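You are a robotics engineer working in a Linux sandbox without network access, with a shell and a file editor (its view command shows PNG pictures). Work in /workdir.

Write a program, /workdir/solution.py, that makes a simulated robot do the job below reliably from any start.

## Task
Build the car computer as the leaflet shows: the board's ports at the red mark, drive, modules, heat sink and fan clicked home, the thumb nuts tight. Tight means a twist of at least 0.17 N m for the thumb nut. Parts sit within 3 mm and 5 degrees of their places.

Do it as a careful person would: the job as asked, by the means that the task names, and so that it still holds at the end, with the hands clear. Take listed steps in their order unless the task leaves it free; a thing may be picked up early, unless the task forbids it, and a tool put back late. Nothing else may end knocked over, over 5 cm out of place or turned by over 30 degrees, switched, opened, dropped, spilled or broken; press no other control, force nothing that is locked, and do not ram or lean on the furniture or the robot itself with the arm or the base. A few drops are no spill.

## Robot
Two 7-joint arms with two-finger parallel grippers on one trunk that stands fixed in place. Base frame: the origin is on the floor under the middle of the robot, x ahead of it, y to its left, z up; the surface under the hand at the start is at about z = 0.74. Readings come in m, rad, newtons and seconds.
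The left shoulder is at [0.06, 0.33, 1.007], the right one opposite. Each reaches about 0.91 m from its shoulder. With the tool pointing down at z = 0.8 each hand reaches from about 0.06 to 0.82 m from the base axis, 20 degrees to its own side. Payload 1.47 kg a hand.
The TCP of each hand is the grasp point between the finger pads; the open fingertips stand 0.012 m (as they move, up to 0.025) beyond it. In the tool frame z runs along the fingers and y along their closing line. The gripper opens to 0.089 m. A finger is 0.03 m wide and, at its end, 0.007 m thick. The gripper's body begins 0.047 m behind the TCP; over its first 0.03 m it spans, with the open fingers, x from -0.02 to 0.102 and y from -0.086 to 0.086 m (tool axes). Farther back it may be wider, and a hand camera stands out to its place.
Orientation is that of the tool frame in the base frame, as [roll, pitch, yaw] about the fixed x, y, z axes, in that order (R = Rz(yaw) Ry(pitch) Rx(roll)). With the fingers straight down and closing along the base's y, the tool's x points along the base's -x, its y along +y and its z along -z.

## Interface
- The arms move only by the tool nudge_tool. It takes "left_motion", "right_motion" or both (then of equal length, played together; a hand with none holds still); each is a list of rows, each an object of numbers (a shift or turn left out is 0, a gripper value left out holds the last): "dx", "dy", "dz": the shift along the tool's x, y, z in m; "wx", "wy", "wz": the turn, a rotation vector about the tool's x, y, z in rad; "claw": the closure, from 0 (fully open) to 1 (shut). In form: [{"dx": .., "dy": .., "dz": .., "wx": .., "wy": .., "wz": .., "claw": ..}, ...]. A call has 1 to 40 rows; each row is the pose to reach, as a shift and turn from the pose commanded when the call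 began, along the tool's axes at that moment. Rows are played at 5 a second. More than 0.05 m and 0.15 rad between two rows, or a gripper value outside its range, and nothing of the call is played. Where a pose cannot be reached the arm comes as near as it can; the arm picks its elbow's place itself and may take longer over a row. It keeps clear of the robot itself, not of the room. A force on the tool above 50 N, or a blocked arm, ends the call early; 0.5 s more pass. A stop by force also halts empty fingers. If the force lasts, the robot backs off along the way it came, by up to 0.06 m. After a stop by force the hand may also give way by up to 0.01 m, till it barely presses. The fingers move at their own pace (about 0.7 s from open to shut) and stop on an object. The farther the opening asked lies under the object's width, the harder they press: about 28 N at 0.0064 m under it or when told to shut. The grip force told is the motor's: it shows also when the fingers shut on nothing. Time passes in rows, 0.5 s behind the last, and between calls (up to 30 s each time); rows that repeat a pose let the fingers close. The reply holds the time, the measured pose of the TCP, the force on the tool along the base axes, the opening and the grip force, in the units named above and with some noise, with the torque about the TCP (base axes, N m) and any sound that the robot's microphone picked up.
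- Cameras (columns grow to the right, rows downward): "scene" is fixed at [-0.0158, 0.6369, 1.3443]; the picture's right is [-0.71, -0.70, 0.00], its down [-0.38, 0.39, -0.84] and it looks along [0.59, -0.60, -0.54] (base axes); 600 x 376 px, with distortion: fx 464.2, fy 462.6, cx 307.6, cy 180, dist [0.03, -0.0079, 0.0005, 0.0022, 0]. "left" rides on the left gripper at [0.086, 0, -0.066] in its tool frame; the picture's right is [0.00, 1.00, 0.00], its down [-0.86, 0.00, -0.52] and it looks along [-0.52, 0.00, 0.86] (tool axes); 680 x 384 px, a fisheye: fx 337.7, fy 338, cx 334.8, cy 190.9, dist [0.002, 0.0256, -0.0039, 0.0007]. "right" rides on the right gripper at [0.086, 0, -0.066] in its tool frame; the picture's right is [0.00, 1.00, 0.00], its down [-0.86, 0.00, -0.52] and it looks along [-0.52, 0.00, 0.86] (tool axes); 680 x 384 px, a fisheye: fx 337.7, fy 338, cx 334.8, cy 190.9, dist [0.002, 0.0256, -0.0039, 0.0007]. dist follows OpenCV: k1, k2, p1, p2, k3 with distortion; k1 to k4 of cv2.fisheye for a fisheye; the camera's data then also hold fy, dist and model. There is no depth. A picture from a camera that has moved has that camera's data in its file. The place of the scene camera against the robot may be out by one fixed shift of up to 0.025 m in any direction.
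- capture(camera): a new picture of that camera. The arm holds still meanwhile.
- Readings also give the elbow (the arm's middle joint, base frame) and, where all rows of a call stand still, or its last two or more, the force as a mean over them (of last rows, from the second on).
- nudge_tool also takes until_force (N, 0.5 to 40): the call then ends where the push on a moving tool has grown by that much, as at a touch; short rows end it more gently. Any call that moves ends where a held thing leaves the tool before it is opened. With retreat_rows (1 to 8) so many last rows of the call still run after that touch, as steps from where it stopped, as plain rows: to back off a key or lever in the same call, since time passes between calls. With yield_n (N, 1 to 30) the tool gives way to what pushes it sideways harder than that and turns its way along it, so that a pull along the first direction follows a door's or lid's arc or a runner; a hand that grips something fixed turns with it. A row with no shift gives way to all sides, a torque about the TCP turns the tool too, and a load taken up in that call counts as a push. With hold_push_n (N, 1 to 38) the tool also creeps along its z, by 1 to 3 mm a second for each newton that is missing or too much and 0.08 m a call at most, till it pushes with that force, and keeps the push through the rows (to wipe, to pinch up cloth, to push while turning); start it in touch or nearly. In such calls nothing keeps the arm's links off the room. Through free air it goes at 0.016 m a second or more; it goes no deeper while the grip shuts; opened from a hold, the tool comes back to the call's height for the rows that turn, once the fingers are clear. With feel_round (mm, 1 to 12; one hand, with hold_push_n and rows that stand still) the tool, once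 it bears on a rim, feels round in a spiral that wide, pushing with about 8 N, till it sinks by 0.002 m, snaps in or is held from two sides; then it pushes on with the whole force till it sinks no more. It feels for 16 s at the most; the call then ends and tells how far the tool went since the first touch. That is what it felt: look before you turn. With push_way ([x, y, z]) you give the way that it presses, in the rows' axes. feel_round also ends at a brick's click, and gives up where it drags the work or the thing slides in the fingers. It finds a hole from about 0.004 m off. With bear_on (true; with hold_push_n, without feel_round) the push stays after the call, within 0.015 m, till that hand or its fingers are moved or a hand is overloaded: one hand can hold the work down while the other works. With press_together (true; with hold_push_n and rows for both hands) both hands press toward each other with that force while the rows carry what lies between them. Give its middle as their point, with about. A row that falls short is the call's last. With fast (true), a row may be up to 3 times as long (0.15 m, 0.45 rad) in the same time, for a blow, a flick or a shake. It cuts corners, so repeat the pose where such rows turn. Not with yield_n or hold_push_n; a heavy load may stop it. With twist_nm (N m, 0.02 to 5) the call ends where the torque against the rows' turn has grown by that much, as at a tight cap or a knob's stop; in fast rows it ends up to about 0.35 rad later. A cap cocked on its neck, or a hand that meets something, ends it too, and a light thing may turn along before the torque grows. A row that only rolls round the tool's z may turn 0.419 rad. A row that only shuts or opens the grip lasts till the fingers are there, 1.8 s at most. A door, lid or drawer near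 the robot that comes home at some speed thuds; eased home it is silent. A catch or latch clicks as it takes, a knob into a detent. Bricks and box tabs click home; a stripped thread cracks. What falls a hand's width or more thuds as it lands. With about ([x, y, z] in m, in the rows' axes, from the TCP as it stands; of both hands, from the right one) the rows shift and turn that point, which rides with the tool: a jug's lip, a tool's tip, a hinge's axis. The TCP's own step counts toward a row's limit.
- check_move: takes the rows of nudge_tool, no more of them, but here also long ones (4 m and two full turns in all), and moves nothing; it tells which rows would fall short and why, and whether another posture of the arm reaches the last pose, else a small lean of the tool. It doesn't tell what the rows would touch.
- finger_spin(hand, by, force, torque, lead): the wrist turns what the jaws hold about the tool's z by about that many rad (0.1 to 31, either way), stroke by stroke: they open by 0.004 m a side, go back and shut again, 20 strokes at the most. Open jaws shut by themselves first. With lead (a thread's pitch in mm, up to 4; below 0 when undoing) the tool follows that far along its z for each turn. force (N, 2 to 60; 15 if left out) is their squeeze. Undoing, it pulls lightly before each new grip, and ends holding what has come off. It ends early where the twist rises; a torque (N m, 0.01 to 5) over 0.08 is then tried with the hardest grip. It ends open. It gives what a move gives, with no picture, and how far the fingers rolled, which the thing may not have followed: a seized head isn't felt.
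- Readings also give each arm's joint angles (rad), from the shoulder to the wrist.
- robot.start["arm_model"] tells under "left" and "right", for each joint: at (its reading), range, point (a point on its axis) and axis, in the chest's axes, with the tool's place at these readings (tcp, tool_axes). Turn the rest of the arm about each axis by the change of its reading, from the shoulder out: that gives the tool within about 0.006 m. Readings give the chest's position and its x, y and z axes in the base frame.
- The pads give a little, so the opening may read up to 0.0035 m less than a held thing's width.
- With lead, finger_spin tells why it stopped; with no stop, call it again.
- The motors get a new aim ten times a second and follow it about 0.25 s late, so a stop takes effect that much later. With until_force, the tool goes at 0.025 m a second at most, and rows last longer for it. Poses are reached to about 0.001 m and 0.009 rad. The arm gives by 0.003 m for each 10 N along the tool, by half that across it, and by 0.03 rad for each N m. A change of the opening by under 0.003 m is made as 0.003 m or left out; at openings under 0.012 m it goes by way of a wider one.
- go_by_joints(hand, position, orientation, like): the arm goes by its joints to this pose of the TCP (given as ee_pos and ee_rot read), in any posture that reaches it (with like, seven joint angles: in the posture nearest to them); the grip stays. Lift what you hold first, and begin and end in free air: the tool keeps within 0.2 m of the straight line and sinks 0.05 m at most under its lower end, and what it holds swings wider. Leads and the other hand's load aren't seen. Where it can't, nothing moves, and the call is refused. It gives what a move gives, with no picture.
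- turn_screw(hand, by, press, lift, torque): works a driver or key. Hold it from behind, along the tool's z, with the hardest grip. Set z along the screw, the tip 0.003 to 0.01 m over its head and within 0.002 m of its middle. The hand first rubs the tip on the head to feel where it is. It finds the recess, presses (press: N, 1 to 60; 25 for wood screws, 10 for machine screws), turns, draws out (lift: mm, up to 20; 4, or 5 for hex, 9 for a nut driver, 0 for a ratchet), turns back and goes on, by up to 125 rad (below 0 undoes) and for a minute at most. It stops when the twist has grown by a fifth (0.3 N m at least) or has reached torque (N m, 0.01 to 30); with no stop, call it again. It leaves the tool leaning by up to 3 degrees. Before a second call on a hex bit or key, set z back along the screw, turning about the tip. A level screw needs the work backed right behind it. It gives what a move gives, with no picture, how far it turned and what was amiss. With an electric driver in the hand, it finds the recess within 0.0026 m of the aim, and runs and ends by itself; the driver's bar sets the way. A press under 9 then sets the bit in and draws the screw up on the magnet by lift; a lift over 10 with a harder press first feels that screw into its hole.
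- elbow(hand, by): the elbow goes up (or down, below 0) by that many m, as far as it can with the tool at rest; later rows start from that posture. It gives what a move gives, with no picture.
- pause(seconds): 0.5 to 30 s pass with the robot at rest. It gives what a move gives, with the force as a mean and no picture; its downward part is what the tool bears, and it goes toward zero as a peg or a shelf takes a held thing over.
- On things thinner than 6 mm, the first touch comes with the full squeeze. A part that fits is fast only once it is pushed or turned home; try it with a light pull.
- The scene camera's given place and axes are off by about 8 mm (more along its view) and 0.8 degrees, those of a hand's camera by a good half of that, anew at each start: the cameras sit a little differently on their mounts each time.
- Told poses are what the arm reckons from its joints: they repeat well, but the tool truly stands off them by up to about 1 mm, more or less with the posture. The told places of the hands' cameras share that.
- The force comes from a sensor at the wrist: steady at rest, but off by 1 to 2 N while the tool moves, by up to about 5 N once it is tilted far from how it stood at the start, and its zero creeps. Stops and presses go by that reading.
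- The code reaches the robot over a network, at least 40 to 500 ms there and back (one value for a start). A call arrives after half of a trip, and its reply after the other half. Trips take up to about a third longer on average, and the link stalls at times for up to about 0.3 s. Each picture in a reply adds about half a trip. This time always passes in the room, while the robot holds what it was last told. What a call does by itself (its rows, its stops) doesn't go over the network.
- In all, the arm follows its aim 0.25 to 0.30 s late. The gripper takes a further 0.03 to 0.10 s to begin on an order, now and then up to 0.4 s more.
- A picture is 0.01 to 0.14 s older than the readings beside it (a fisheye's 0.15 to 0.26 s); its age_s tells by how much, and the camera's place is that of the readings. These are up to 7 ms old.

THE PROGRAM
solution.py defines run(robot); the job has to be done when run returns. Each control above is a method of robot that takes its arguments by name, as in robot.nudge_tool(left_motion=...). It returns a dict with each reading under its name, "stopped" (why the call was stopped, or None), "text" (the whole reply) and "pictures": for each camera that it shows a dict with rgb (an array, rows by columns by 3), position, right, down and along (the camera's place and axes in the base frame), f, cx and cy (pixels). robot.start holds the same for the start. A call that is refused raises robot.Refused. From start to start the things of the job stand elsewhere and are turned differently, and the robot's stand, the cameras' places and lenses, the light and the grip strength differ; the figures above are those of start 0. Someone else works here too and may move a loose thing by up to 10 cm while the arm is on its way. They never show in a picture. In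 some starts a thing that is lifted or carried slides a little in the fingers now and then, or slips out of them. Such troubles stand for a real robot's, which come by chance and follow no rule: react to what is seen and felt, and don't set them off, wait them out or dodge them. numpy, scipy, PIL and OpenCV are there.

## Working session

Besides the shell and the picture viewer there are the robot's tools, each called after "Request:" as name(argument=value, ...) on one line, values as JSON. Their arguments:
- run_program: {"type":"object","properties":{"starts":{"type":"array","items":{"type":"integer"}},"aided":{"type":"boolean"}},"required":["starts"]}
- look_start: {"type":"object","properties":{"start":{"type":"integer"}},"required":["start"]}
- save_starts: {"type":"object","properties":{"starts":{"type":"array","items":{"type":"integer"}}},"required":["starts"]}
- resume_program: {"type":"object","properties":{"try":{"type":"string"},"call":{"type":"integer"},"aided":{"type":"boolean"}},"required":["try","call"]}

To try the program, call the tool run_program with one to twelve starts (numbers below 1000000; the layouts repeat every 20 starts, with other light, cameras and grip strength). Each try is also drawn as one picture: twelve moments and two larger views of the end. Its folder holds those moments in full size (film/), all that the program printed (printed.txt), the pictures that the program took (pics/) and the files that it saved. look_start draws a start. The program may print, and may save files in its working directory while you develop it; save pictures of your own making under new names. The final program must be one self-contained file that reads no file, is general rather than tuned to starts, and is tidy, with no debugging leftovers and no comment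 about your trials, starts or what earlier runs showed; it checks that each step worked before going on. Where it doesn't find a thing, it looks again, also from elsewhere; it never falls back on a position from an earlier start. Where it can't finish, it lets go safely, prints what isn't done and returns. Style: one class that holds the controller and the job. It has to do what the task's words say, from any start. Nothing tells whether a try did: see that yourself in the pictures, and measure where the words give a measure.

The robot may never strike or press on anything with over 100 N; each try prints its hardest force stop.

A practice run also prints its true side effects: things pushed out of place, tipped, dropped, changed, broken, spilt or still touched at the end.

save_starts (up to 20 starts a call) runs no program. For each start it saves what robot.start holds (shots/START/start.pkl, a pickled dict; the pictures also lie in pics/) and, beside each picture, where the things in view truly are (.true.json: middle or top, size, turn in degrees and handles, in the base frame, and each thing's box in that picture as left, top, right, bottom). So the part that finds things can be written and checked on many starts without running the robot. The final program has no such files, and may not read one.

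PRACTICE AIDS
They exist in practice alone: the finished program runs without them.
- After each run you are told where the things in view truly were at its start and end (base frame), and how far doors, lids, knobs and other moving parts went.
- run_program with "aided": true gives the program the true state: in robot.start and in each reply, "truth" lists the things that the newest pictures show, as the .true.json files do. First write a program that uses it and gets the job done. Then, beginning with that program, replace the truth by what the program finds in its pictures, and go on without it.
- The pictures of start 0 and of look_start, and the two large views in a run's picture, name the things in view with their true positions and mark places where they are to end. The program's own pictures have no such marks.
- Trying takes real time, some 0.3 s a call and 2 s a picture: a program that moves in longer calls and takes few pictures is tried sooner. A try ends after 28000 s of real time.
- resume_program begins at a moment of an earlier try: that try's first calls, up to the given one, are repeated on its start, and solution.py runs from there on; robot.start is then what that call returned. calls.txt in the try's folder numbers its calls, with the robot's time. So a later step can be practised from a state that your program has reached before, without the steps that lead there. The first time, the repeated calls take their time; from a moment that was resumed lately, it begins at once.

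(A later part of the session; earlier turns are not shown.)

Request:
run_program(starts=[0])

```text
start 0: the program ran to its end; ended at 34 s after 34 calls; force stops 0; side effects: none; picture: runs/003_start0/film.png
truly, at the start (base frame, m): computer chassis middle [0.633, 0.064, 0.784], turned 172.0 degrees; main board middle [0.662, 0.381, 0.766], turned 155.0 degrees; clear cover middle [0.658, -0.142, 0.768], turned 108.0 degrees; red spacer middle [0.53, -0.097, 0.769], turned -90.0 degrees; red spacer middle [0.535, -0.171, 0.769], turned -104.0 degrees; red spacer middle [0.53, -0.201, 0.769], turned -90.0 degrees; red spacer middle [0.398, -0.31, 0.761], turned -142.0 degrees; disk drive middle [0.525, 0.433, 0.753], turned 118.0 degrees; heat sink middle [0.494, 0.34, 0.757], turned -92.0 degrees; cooling fan middle [0.491, 0.26, 0.754], turned -92.0 degrees; memory module middle [0.641, 0.269, 0.763], turned -92.0 degrees; power module middle [0.564, 0.267, 0.764], turned -92.0 degrees; thumb nut middle [0.472, -0.097, 0.755], turned -90.0 degrees; thumb nut middle [0.472, -0.149, 0.755], turned -90.0 degrees; thumb nut middle [0.45, -0.211, 0.755], turned -146.0 degrees; thumb nut middle [0.517, -0.309, 0.747], turned -94.0 degrees
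truly, at the end (base frame, m): computer chassis middle [0.633, 0.064, 0.784], turned 172.0 degrees; main board middle [0.662, 0.381, 0.766], turned 155.0 degrees; clear cover middle [0.658, -0.142, 0.768], turned 108.0 degrees; red spacer middle [0.53, -0.097, 0.769], turned -90.0 degrees; red spacer middle [0.535, -0.171, 0.769], turned -104.0 degrees; red spacer middle [0.53, -0.201, 0.769], turned -90.0 degrees; red spacer middle [0.398, -0.31, 0.761], turned -142.0 degrees; disk drive middle [0.525, 0.433, 0.753], turned 118.0 degrees; heat sink middle [0.494, 0.34, 0.757], turned -92.0 degrees; cooling fan middle [0.491, 0.26, 0.754], turned -92.0 degrees; memory module middle [0.641, 0.269, 0.763], turned -92.0 degrees; power module middle [0.564, 0.267, 0.764], turned -92.0 degrees; thumb nut middle [0.472, -0.097, 0.755], turned -90.0 degrees; thumb nut middle [0.472, -0.149, 0.755], turned -90.0 degrees; thumb nut middle [0.45, -0.211, 0.755], turned -146.0 degrees; thumb nut middle [0.517, -0.309, 0.747], turned -94.0 degrees
.1114]
right_ee_rot: [3.141, 0.0, 3.142]
right_force: [-0.1, 0.2, -0.1]
right_moment: [-0.03, -0.01, 0.0]
right_gripper_width: 0.0888
right_gripper_force: 0.0
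right_joint angles: [0.548, -0.473, -0.229, 2.061, -0.103, 1.543, -2.794]
right_elbow: [-0.0091, -0.3859, 1.2909]
left joints allow a turn about the tool's z of: [0.349, -5.585]
chest position: [-0.0001, 0.0001, 1.0069]
chest axes: [[1.0, 0.0, 0.0], [0.0, 1.0, 0.0], [0.0, 0.0, 1.0]] ['stopped', 'text', 'clock', 'left_ee_pos', 'left_ee_rot', 'left_force', 'left_moment', 'left_gripper_width', 'left_gripper_force', 'left_joint angles', 'left_elbow', 'right_ee_pos', 'right_ee_rot', 'right_force', 'right_moment', 'right_gripper_width', 'right_gripper_force', 'right_joint angles', 'right_elbow', "left joints allow a turn about the tool's z of", 'chest position', 'chest axes', 'pictures'] []
1.387136697769165 taken ['stopped', 'text', 'taken', 'pictures'] ['left']
look left [0.712 0.07  0.998] err 0.0005 4.0 [0.583, 0.532, -0.218, 1.37, -0.063, 0.876, -2.695]
look left [0.793 0.15  0.97 ] err 0.0003 5.6 [0.365, 0.768, -0.169, 1.072, 0.019, 0.923, -2.883]
look left [0.793 0.    0.97 ] err 0.038 7.3 [0.457, 1.138, -0.155, 0.407, -0.019, 1.23, -2.721]
look left [0.761 0.    0.894] err 0.0376 8.8 [0.504, 0.852, -0.119, 1.133, -0.112, 0.799, -2.635]
look left [0.761 0.15  0.894] err 0.0374 10.7 [0.264, 0.651, -0.059, 1.48, -0.087, 0.623, -2.857]
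look left [0.635 0.064 0.904] err 0.0381 12.5 [0.321, 0.892, 0.037, 0.874, 0.07, 1.656, -2.801]
look left [0.681 0.381 0.846] err 0.0377 15.3 [-0.41, 1.098, 0.7, 0.817, -0.597, 1.679, -3.06]
look left [0.658 0.375 0.848] err 0.0378 17.8 [-0.644, 0.672, 0.646, 1.593, -0.449, 1.03, -2.012]
look left [0.599 0.265 0.839] err 0.0376 19.4 [-0.593, 0.492, 0.716, 1.915, -0.41, 0.883, -1.815]
look left [0.598 0.267 0.839] err 0.0375 21.9 [-0.757, 0.576, 0.909, 1.908, -0.564, 0.934, -2.717]
look left [0.488 0.3   0.839] err 0.0377 23.4 [-1.267, 0.209, 1.251, 2.368, -0.3, 0.726, -2.936]
look left [0.523 0.433 0.839] err 0.0378 25.1 [-1.41, 0.552, 1.192, 2.128, -0.663, 0.908, -2.969]
look right [ 0.651 -0.142  0.848] err 0.001 28.1 [0.475, 0.634, -0.216, 1.513, 0.152, 1.012, -2.923]
look right [ 0.685 -0.142  0.844] err 0.0091 29.4 [0.309, 1.143, -0.141, 0.592, 0.201, 1.693, -2.916]
look right [ 0.493 -0.16   0.848] err 0.0215 31.7 [0.648, 0.122, -0.253, 2.372, -0.017, 0.55, -2.728]
look right [ 0.451 -0.2    0.834] err 0.0252 33.6 [0.658, 0.01, -0.41, 2.613, -2.059, 0.157, -0.867]
```

```bash
cd /workdir; ls runs/003_start0/pics | grep png; cat > dev/mont.py <<'EOF'
import sys,cv2,numpy as np,glob
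# usage: mont.py out cols scale files...
out,cols,sc=sys.argv[1],int(sys.argv[2]),float(sys.argv[3])
ims=[]
for f in sys.argv[4:]:
    crop=None; rot=False
    if f.endswith('@r'): rot=True; f=f[:-2]
    if ':' in f: f,c=f.split(':'); crop=list(map(int,c.split(',')))
    im=cv2.imread(f)
    if crop: im=im[crop[1]:crop[3],crop[0]:crop[2]]
    if rot: im=im[::-1,::-1]
    im=cv2.resize(im,None,fx=sc,fy=sc,interpolation=cv2.INTER_CUBIC if sc>1 else cv2.INTER_AREA)
    cv2.putText(im,f.split('/')[-1][:-4],(3,14),0,0.5,(0,255,255),1)
    ims.append(im)
H=max(i.shape[0] for i in ims);W=max(i.shape[1] for i in ims)
ims=[np.pad(i,((0,H-i.shape[0]),(0,W-i.shape[1]),(0,0))) for i in ims]
while len(ims)%cols: ims.append(np.zeros_like(ims[0]))
cv2.imwrite(out,np.vstack([np.hstack(ims[i:i+cols]) for i in range(0,len(ims),cols)]))
EOF
P=runs/003_start0/pics; python3 dev/mont.py pics/m.png 2 1.4 $P/004_left.png@r $P/006_left.png@r $P/008_left.png@r $P/010_left.png@r $P/012_left.png@r $P/014_left.png@r
```

```text
000_left.png
000_right.png
000_scene.png
002_left.png
004_left.png
007_left.png
009_left.png
011_left.png
014_left.png
016_left.png
018_left.png
021_left.png
023_left.png
025_left.png
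028_left.png
030_left.png
032_right.png
035_right.png
037_right.png
039_right.png[ WARN:0@0.025] global loadsave.cpp:275 findDecoder imread_('runs/003_start0/pics/006_left.png'): can't open/read file: check file path/integrity
Traceback (most recent call last):
  File "/workdir/dev/mont.py", line 11, in <module>
    if rot: im=im[::-1,::-1]
               ~~^^^^^^^^^^^
TypeError: 'NoneType' object is not subscriptable
```

View /workdir/pics/m.png

```text
The path /workdir/pics/m.png does not exist. Please provide a valid path.
```

```bash
cd /workdir; P=runs/003_start0/pics; python3 dev/mont.py pics/m.png 2 1.4 $P/004_left.png@r $P/007_left.png@r $P/009_left.png@r $P/011_left.png@r $P/014_left.png@r $P/016_left.png@r
```

```text
(no output)
```

View /workdir/pics/m.png

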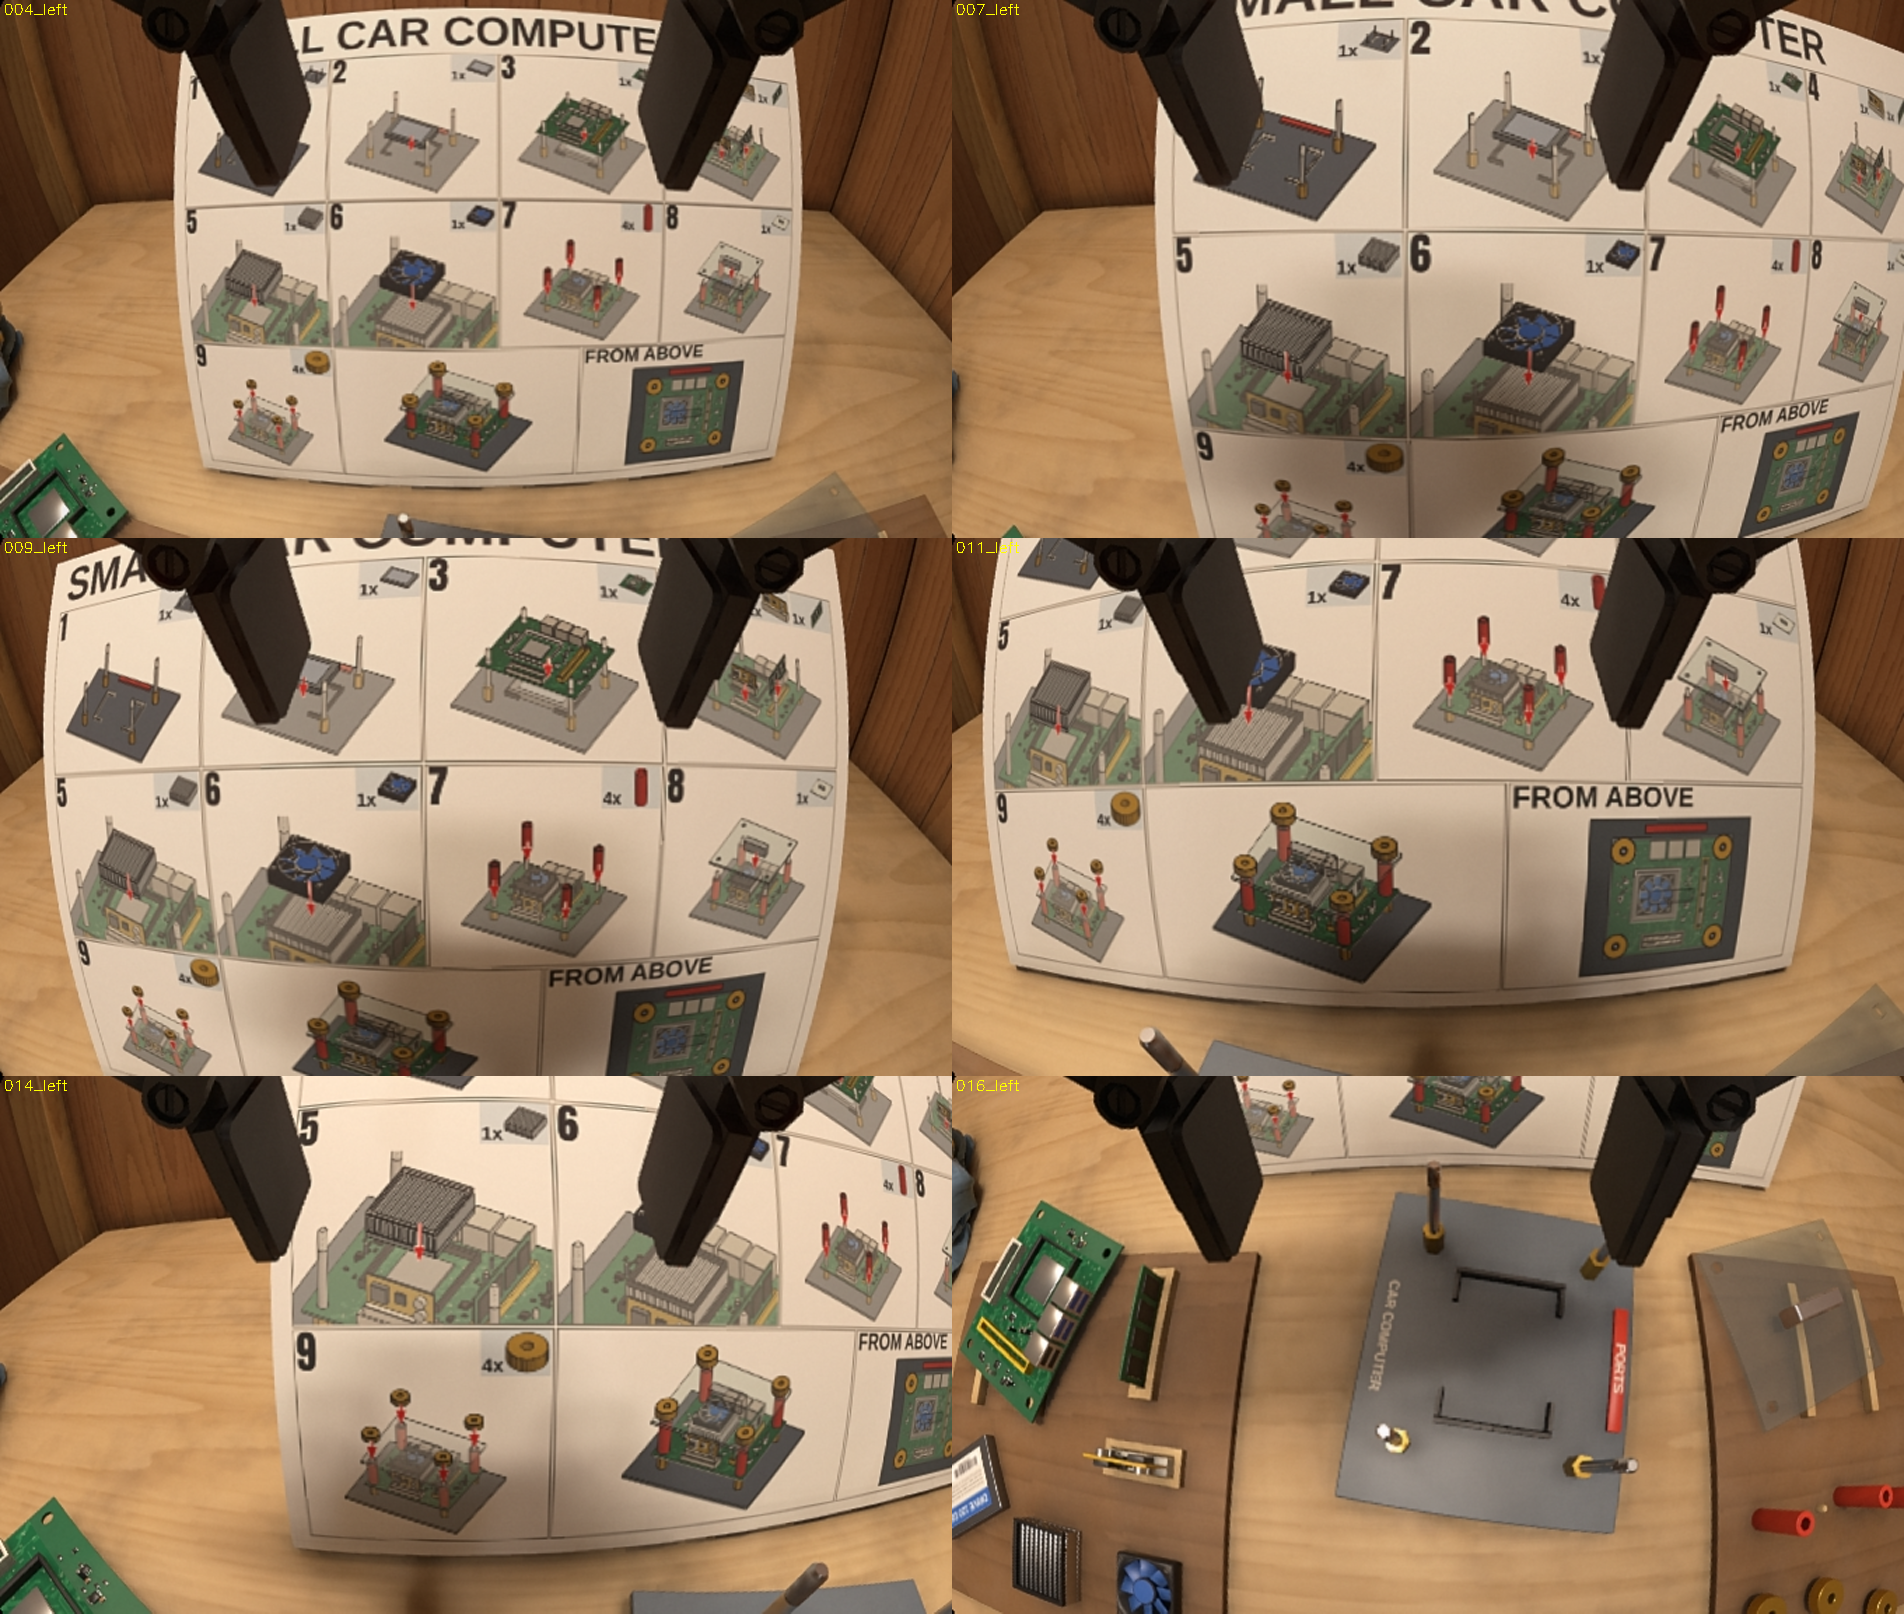

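```bash
cd /workdir; P=runs/003_start0/pics; python3 dev/mont.py pics/m.png 2 1.4 $P/018_left.png@r $P/021_left.png@r $P/023_left.png@r $P/025_left.png@r $P/028_left.png@r $P/030_left.png@r;  python3 dev/mont.py pics/m2.png 2 1.4 $P/032_right.png@r $P/035_right.png@r $P/037_right.png@r $P/039_right.png@r
```

```text
(no output)
```

View /workdir/pics/m.png

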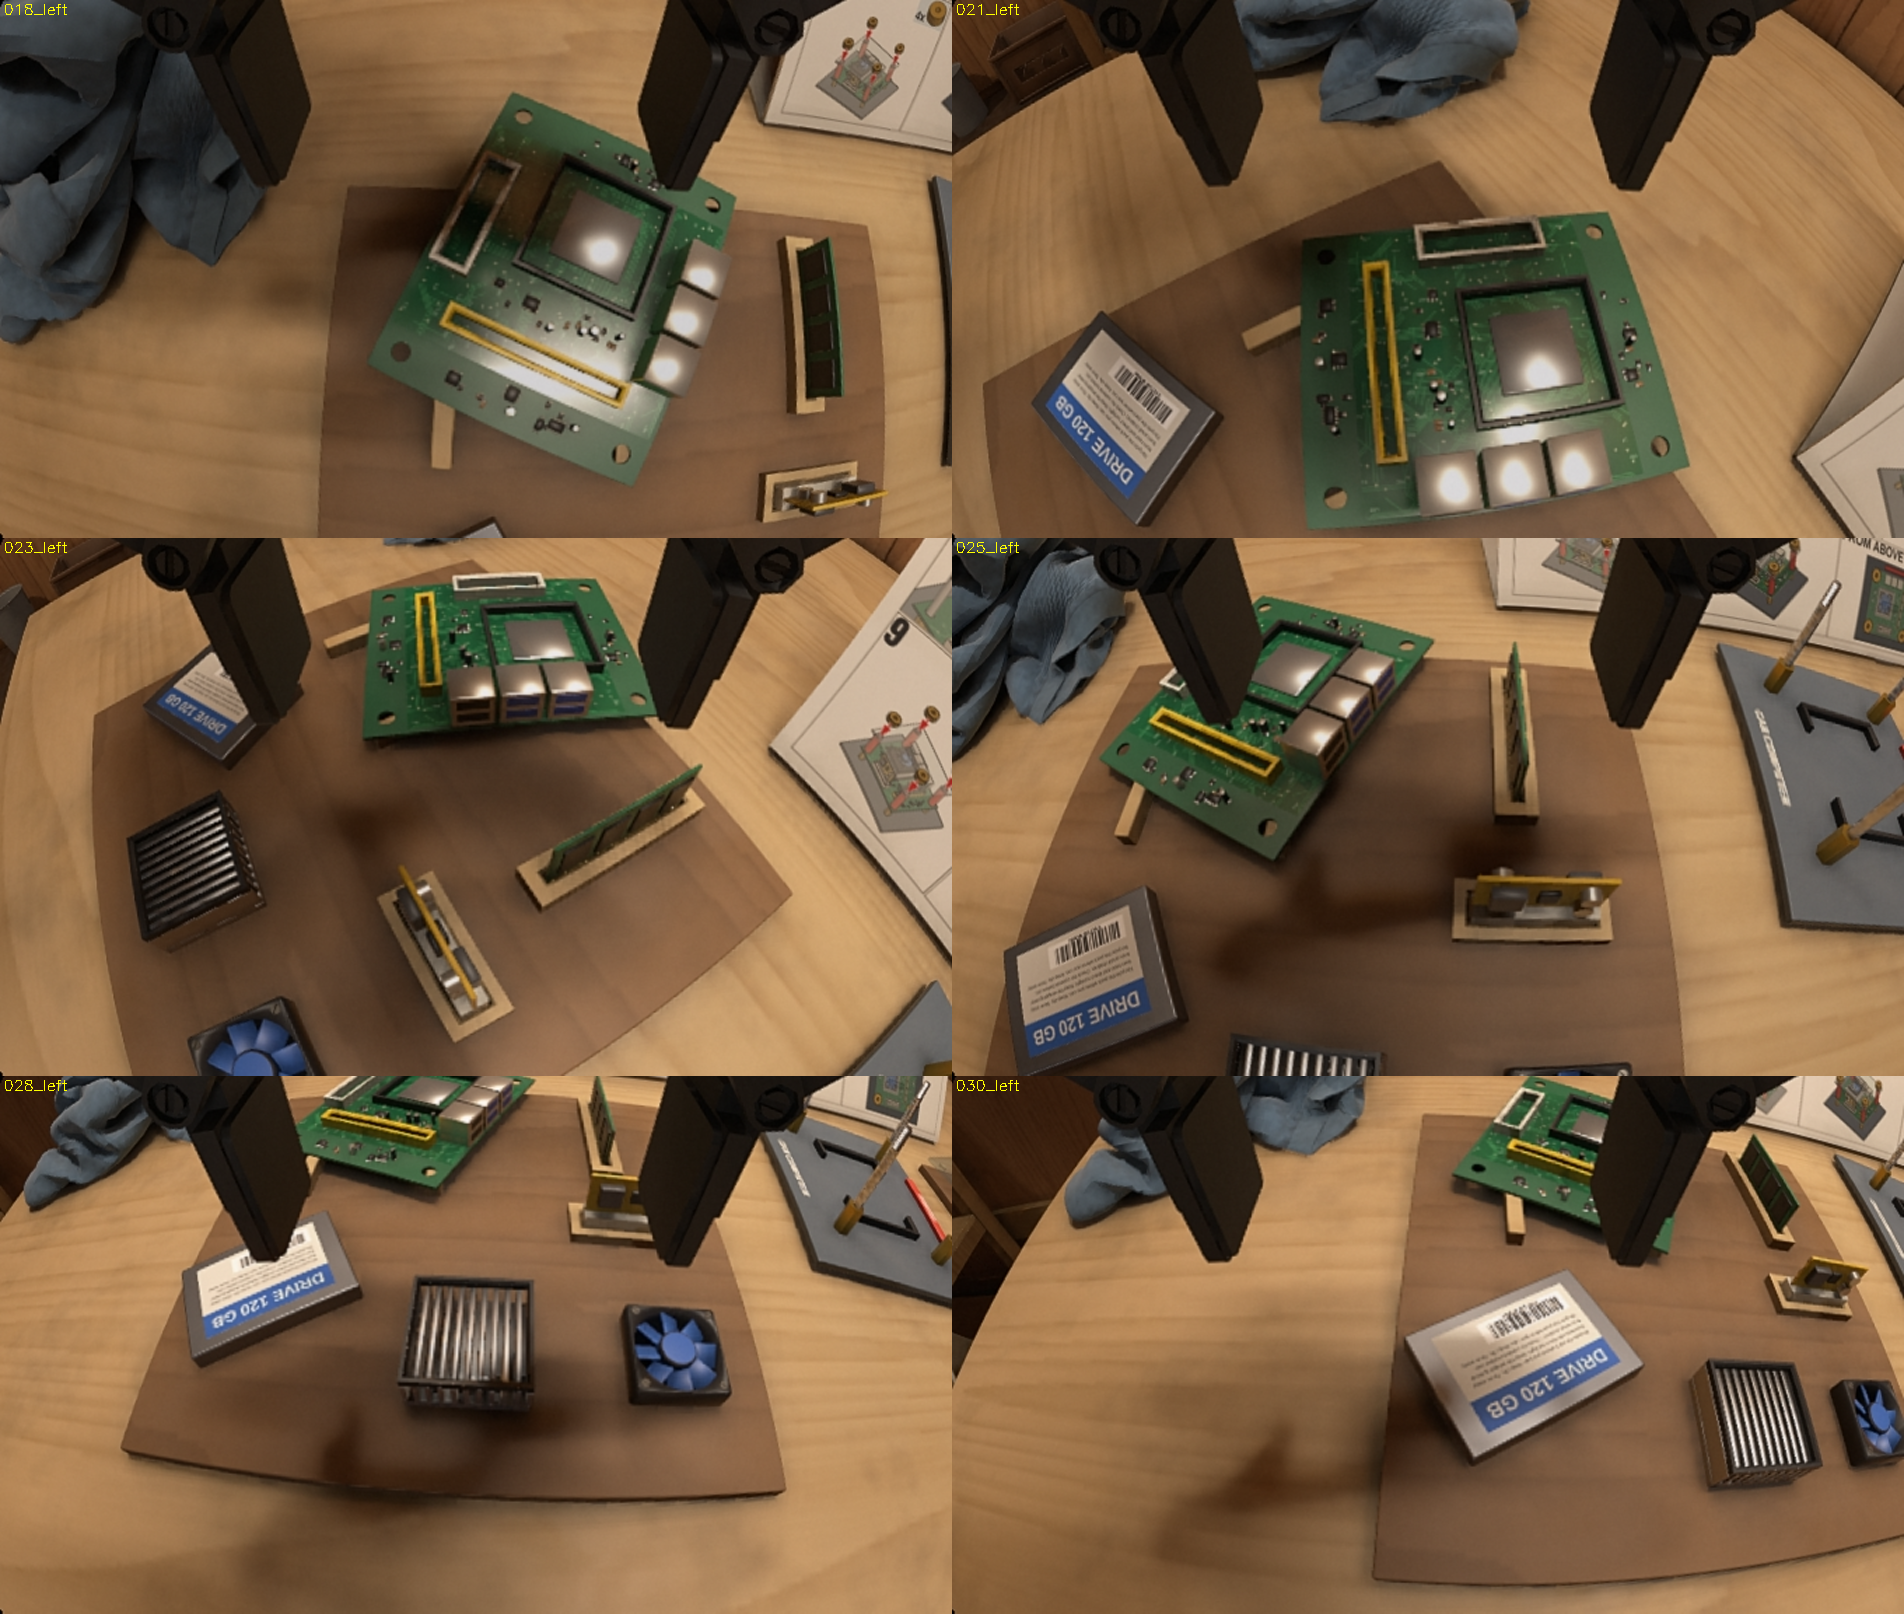

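View /workdir/pics/m2.png

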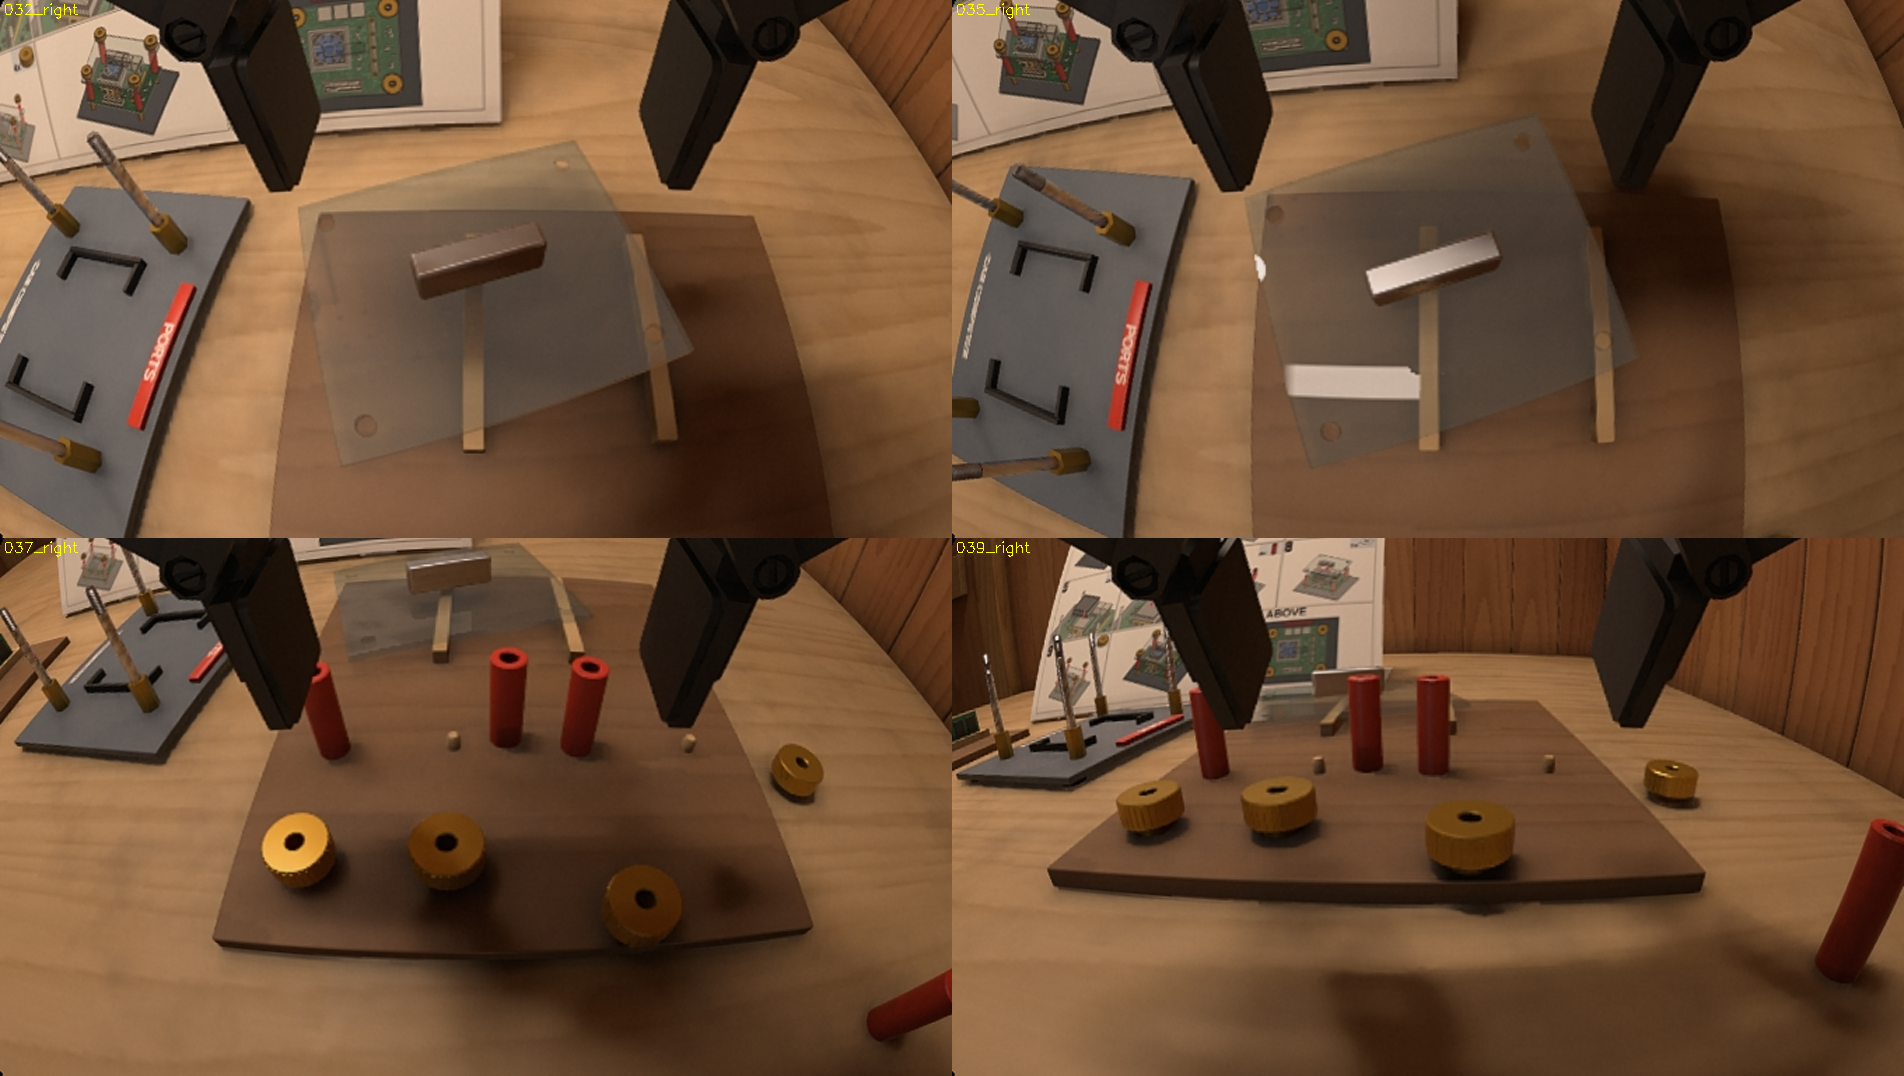

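```bash
cd /workdir
cat > dev/base1.py <<'EOF'
import time, pickle, json
import numpy as np
import cv2
from scipy.spatial.transform import Rotation as Rot
SH = {'left': np.array([0.06, 0.33, 1.007]), 'right': np.array([0.06, -0.33, 1.007])}
SG = {'left': 1, 'right': -1}
R0 = np.diag([-1.0, 1.0, -1.0])
def Rz(a): return Rot.from_euler('z', a).as_matrix()
def down(yaw=0.0, pitch=0.0, roll=0.0):
    return Rz(yaw) @ Rot.from_euler('y', -pitch).as_matrix() @ Rot.from_euler('x', roll).as_matrix() @ R0
def split(R):
    z = R[:, 2]; ax = np.cross([0, 0, -1.0], z); s = np.linalg.norm(ax)
    w = ax / s * np.arctan2(s, -z[2]) if s > 1e-9 else np.zeros(3)
    F = Rot.from_rotvec(-w).as_matrix() @ R @ R0
    return np.arctan2(F[1, 0], F[0, 0]), w
def reach(h, p, R):
    v = p - 0.247 * R[:, 2] - SH[h]; a = v @ R[:, 2]; r = np.linalg.norm(v - a * R[:, 2])
    return 0.649 - np.hypot(a, r - 0.076)
def azim(h, p, R):
    v = p - 0.247 * R[:, 2] - SH[h]; return np.arctan2(v[1], v[0])
def rel(h, p, R):
    return (SG[h] * (split(R)[0] - azim(h, p, R))) % (2 * np.pi)
class Arm:
    def __init__(s, robot):
        s.r = robot; s.last = robot.start; s.log = []
    def pose(s, h):
        return np.array(s.last[h + '_ee_pos']), Rot.from_euler('xyz', s.last[h + '_ee_rot']).as_matrix()
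    def move(s, h, p, R=None, claw=None, step=0.045, rstep=0.14, hold=2, **kw):
        p = np.array(p, float)
        while True:
            p0, Ra = s.pose(h)
            if R is None: R = Ra
            y0, w0 = split(Ra); y1, w1 = split(R)
            r0 = rel(h, p0, Ra); q = s.last[h + '_joint angles'][6] + np.pi
            r0 += 2 * np.pi * round((q - r0) / (2 * np.pi))
            dy = SG[h] * (rel(h, p, R) - r0) + azim(h, p, R) - azim(h, p0, Ra)
            short = (dy + np.pi) % (2 * np.pi) - np.pi
            if abs(short) < 0.1: dy = short
            n = max(1, int(np.ceil(max(np.linalg.norm(p - p0) / step, (abs(dy) + np.linalg.norm(w1 - w0)) / rstep))))
            m = min(n, 40 - hold)
            rows = []
            for i in list(range(1, m + 1)) + [m] * hold:
                a = i / n
                Ri = Rot.from_rotvec(w0 + a * (w1 - w0)).as_matrix() @ Rz(y0 + a * dy) @ R0
                row = dict(zip(('dx', 'dy', 'dz', 'wx', 'wy', 'wz'), map(float, np.r_[Ra.T @ (p - p0) * a, Rot.from_matrix(Ra.T @ Ri).as_rotvec()])))
                if claw is not None: row['claw'] = claw
                rows.append(row)
                if abs(a * dy) > 2.9 and i < m:
                    m = i; break
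            s.last = s.r.nudge_tool(**{h + '_motion': rows}, **kw)
            if s.last['stopped']:
                print('STOP', s.last['stopped']); return s.last
            if m == n: return s.last
    def shot(s, h, tag=''):
        r = s.r.capture(camera=h)
        s.log.append(dict(hand=h, tag=tag, pic=r['pictures'][h], read={k: v for k, v in s.last.items() if k not in ('pictures', 'text', 'truth')}, truth=r.get('truth')))
        return r
    def lookpose(s, target, dist, yaw, pitch, up=0.0):
        R = down(yaw, pitch)
        an = np.radians(31.2) - up
        al = R @ np.array([-np.sin(an), 0, np.cos(an)])
        return np.array(target) - al * dist - R @ np.array([0.086, 0, -0.066]), R
    def look(s, h, target, dist, yaw=0, pitch=0, tag='', claw=None, zmin=0.84):
        p, R = s.lookpose(target, dist, yaw, pitch)
        while p[2] < zmin: dist += 0.005; p, R = s.lookpose(target, dist, yaw, pitch)
        if reach(h, p, R) < 0.008 or not 0.15 < rel(h, p, R) < 6.1:
            print('skip', h, tag, yaw); return
        s.move(h, p, R, claw)
        q, Q = s.pose(h)
        print('look', h, tag, np.round(p, 3), 'err', np.round((q - p) * 1e3, 1), np.round(Rot.from_matrix(Q.T @ R).as_rotvec(), 3), round(rel(h, p, R) - np.pi, 2), s.last[h + '_joint angles'])
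        return s.shot(h, tag)
EOF
cat dev/base1.py > solution.py; cat >> solution.py <<'EOF'
def run(robot):
    a = Arm(robot)
    T = {}
    for t in robot.start['truth']: T.setdefault(t['name'], []).append(np.array(t['centre']))
    a.move('right', [0.35, -0.42, 1.05], down(-0.9))
    c = T['computer chassis'][0].copy(); c[2] = 0.765
    for y, pt in ((0, 0), (0.8, 0.25), (1.57, -0.3), (2.4, 0.0), (3.14, -0.3), (4.0, 0.1), (4.7, -0.2)):
        a.look('left', c, 0.19, y, pt, 'chassis', zmin=0.875)
    c = T['main board'][0]
    for y, pt in ((4.7, 0.1), (3.9, -0.3), (3.14, -0.1), (2.3, -0.4), (1.57, 0.25), (0.6, 0.1)):
        a.look('left', c, 0.15, y, pt, 'board')
    for n, ys in (('memory module', (0.5, 1.57, 3.1, 4.7)), ('power module', (4.7, 3.1, 1.57, 0.4)), ('cooling fan', (0.4, 1.57, 3.1)), ('heat sink', (3.1, 1.57, 0.5)), ('disk drive', (0.6, 1.7, 3.1))):
        for i, y in enumerate(ys):
            a.look('left', T[n][0], 0.12, y, (0.0, 0.3, -0.2, 0.3)[i], n, zmin=0.82)
    p, R = a.pose('left'); a.move('left', [0.42, 0.1, 0.9], down(1.0))
    for cl in (0, 0.2, 0.4, 0.6, 0.8, 1.0):
        a.move('left', [0.42, 0.1, 0.9], down(1.0), cl, hold=5); a.shot('left', 'fingers')
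    a.move('left', [0.4, 0.35, 1.0], down(1.0), 0)
    c = T['computer chassis'][0].copy(); c[2] = 0.765
    a.move('right', [0.4, -0.1, 1.0], down(-0.3))
    for y, pt in ((0, 0), (-0.8, 0.25), (-1.57, -0.3), (-2.4, 0.0), (-3.14, -0.3), (-4.0, 0.1), (-4.7, 0.2)):
        a.look('right', c, 0.19, y, pt, 'chassis', zmin=0.875)
    c = T['clear cover'][0]
    for y, pt in ((-4.7, 0.1), (-3.9, -0.3), (-3.14, -0.1), (-2.3, -0.4), (-1.57, 0.25), (-0.3, 0.1)):
        a.look('right', c, 0.15, y, pt, 'cover')
    for n, ys in (('red spacer', (-0.3, -1.57, -3.1, -4.7)), ('thumb nut', (-4.7, -3.1, -1.57, -0.3))):
        for i, y in enumerate(ys):
            a.look('right', T[n][1], 0.12, y, (0.0, 0.3, -0.2, 0.3)[i], n, zmin=0.83)
    a.move('right', [0.45, -0.08, 0.92], down(-0.3))
    a.move('left', [0.47, 0.14, 0.93], down(4.7, 0.9))
    for cl in (0, 0.5, 1.0):
        a.move('right', [0.45, -0.08, 0.92], down(-1.57), cl, hold=5); a.shot('right', 'fingers'); a.shot('left', 'other')
    a.move('right', [0.45, -0.08, 0.92], down(-3.0), 0, hold=5); a.shot('left', 'other')
    a.move('right', [0.45, -0.08, 0.92], down(-0.1), 0.5, hold=5); a.shot('left', 'other')
    pickle.dump(a.log, open('log.pkl', 'wb'))
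EOF
```

```text
(no output)
```

Request:
run_program(starts=[5], aided=true)

```text
start 5: the program ran to its end; ended at 225 s after 134 calls; force stops 0; side effects: none; picture: runs/004_start5/film.png
truly, at the start (base frame, m): computer chassis middle [0.532, 0.073, 0.784], turned 78.0 degrees; main board middle [0.633, 0.391, 0.766], turned -94.0 degrees; clear cover middle [0.662, -0.154, 0.768], turned 85.0 degrees; red spacer middle [0.516, -0.076, 0.769], turned 127.0 degrees; red spacer middle [0.568, -0.155, 0.769], turned 28.0 degrees; red spacer middle [0.53, -0.201, 0.769], turned -90.0 degrees; red spacer middle [0.554, -0.238, 0.769], turned -165.0 degrees; disk drive middle [0.501, 0.438, 0.753], turned -94.0 degrees; heat sink middle [0.494, 0.34, 0.757], turned -94.0 degrees; cooling fan middle [0.489, 0.26, 0.754], turned -94.0 degrees; memory module middle [0.64, 0.265, 0.763], turned -94.0 degrees; power module middle [0.563, 0.265, 0.764], turned -94.0 degrees; thumb nut middle [0.445, -0.068, 0.755], turned 118.0 degrees; thumb nut middle [0.472, -0.149, 0.755], turned -90.0 degrees; thumb nut middle [0.387, -0.225, 0.747], turned 64.0 degrees; thumb nut middle [0.409, -0.307, 0.747], turned -62.0 degrees
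truly, at the end (base frame, m): computer chassis middle [0.532, 0.073, 0.784], turned 78.0 degrees; main board middle [0.633, 0.391, 0.766], turned -94.0 degrees; clear cover middle [0.662, -0.154, 0.768], turned 85.0 degrees; red spacer middle [0.516, -0.076, 0.769], turned 127.0 degrees; red spacer middle [0.568, -0.155, 0.769], turned 28.0 degrees; red spacer middle [0.53, -0.201, 0.769], turned -90.0 degrees; red spacer middle [0.554, -0.238, 0.769], turned -165.0 degrees; disk drive middle [0.501, 0.438, 0.753], turned -94.0 degrees; heat sink middle [0.494, 0.34, 0.757], turned -94.0 degrees; cooling fan middle [0.489, 0.26, 0.754], turned -94.0 degrees; memory module middle [0.64, 0.265, 0.763], turned -94.0 degrees; power module middle [0.563, 0.265, 0.764], turned -94.0 degrees; thumb nut middle [0.445, -0.068, 0.755], turned 118.0 degrees; thumb nut middle [0.472, -0.149, 0.755], turned -90.0 degrees; thumb nut middle [0.387, -0.225, 0.747], turned 64.0 degrees; thumb nut middle [0.409, -0.307, 0.747], turned -62.0 degrees
err [-0.4 -0.7  0.4] [-0.002 -0.005 -0.002] -0.03 [1.004, 0.714, -0.431, 1.34, 0.307, 1.147, -0.199]
look right chassis [0.519 0.073 0.875] err [0.1 0.1 0.4] [ 0.004  0.003 -0.002] 0.81 [1.421, 0.548, -0.738, 1.817, 0.227, 0.698, 0.641]
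look right chassis [0.554 0.047 0.876] err [ 0.1 -0.2 -0.5] [ 0.001 -0.003  0.001] 1.47 [1.126, 0.731, -0.716, 1.436, 0.595, 1.197, 1.157]
look right chassis [0.533 0.025 0.876] err [ 0.3 -0.1  0.7] [-0.004  0.005  0.   ] 2.13 [1.285, 0.576, -0.833, 1.758, 0.724, 0.986, 1.703]
look right cover [ 0.662 -0.161  0.843] err [-0.1 -0.3 -0.3] [ 0.008 -0.     0.001] 1.79 [0.817, 0.812, -0.805, 1.478, 0.726, 1.14, 1.403]
look right cover [ 0.646 -0.139  0.844] err [-0.3  0.8  0. ] [-0.001 -0.002 -0.002] 1.18 [1.112, 0.757, -0.881, 1.705, 0.393, 0.806, 0.922]
look right cover [ 0.654 -0.154  0.843] err [-0.4 -0.2  0.4] [ 0.001 -0.003 -0.003] 0.3 [0.789, 0.651, -0.604, 1.649, 0.422, 0.874, 0.04]
look right cover [ 0.643 -0.176  0.842] err [ 0.2 -0.5 -0.4] [0.    0.002 0.001] -0.68 [0.473, 0.442, -0.272, 1.951, 0.703, 0.534, -1.173]
look right cover [ 0.662 -0.136  0.841] err [0.1 0.4 0.5] [ 0.002 -0.002  0.   ] -1.17 [0.646, 0.794, -0.382, 1.307, 0.04, 1.166, -1.23]
look right cover [ 0.655 -0.152  0.843] err [-0.1 -0.3  0.1] [-0.006 -0.    -0.001] -2.53 [0.379, 0.581, -0.086, 1.627, -0.019, 0.857, -2.52]
look right red spacer [ 0.576 -0.157  0.831] err [-0.1 -0.2 -0.3] [ 0.002  0.003 -0.001] -2.52 [0.4, 0.408, -0.082, 1.918, 0.044, 0.813, -2.548]
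look right red spacer [ 0.568 -0.145  0.831] err [ 0.1  0.2 -0.2] [-0.004 -0.001  0.006] -1.1 [0.773, 0.52, -0.377, 1.784, -0.103, 1.0, -1.086]
look right red spacer [ 0.549 -0.156  0.833] err [ 0.2 -0.1  0.3] [-0.002  0.003  0.   ] 0.33 [0.965, 0.3, -0.609, 2.21, 0.215, 0.506, 0.171]
look right red spacer [ 0.568 -0.165  0.831] err [-0.2 -0.1 -0.1] [-0.001 -0.001 -0.002] 1.74 [0.838, 0.45, -0.675, 1.991, 0.77, 0.883, 1.251]
look right thumb nut [ 0.472 -0.148  0.83 ] err [ 0.4  0.2 -0.3] [-0.004  0.002 -0.002] 1.97 [1.265, 0.223, -0.855, 2.293, 0.26, 0.714, 1.784]
look right thumb nut [ 0.497 -0.148  0.83 ] err [-0.1  0.3 -0.1] [ 0.001 -0.002  0.   ] 0.31 [0.81, 0.45, -0.511, 1.888, 0.319, 1.171, 0.098]
look right thumb nut [ 0.472 -0.163  0.833] err [-0.3 -0.2  0.8] [-0.003 -0.    -0.003] -1.29 [0.621, 0.101, -0.3, 2.367, 0.372, 0.651, -1.539]
look right thumb nut [ 0.448 -0.141  0.83 ] err [-0.1 -0.  -1.1] [ 0.     0.    -0.001] -2.26 [0.703, 0.014, -0.211, 2.536, -0.524, 0.429, -1.887]
```

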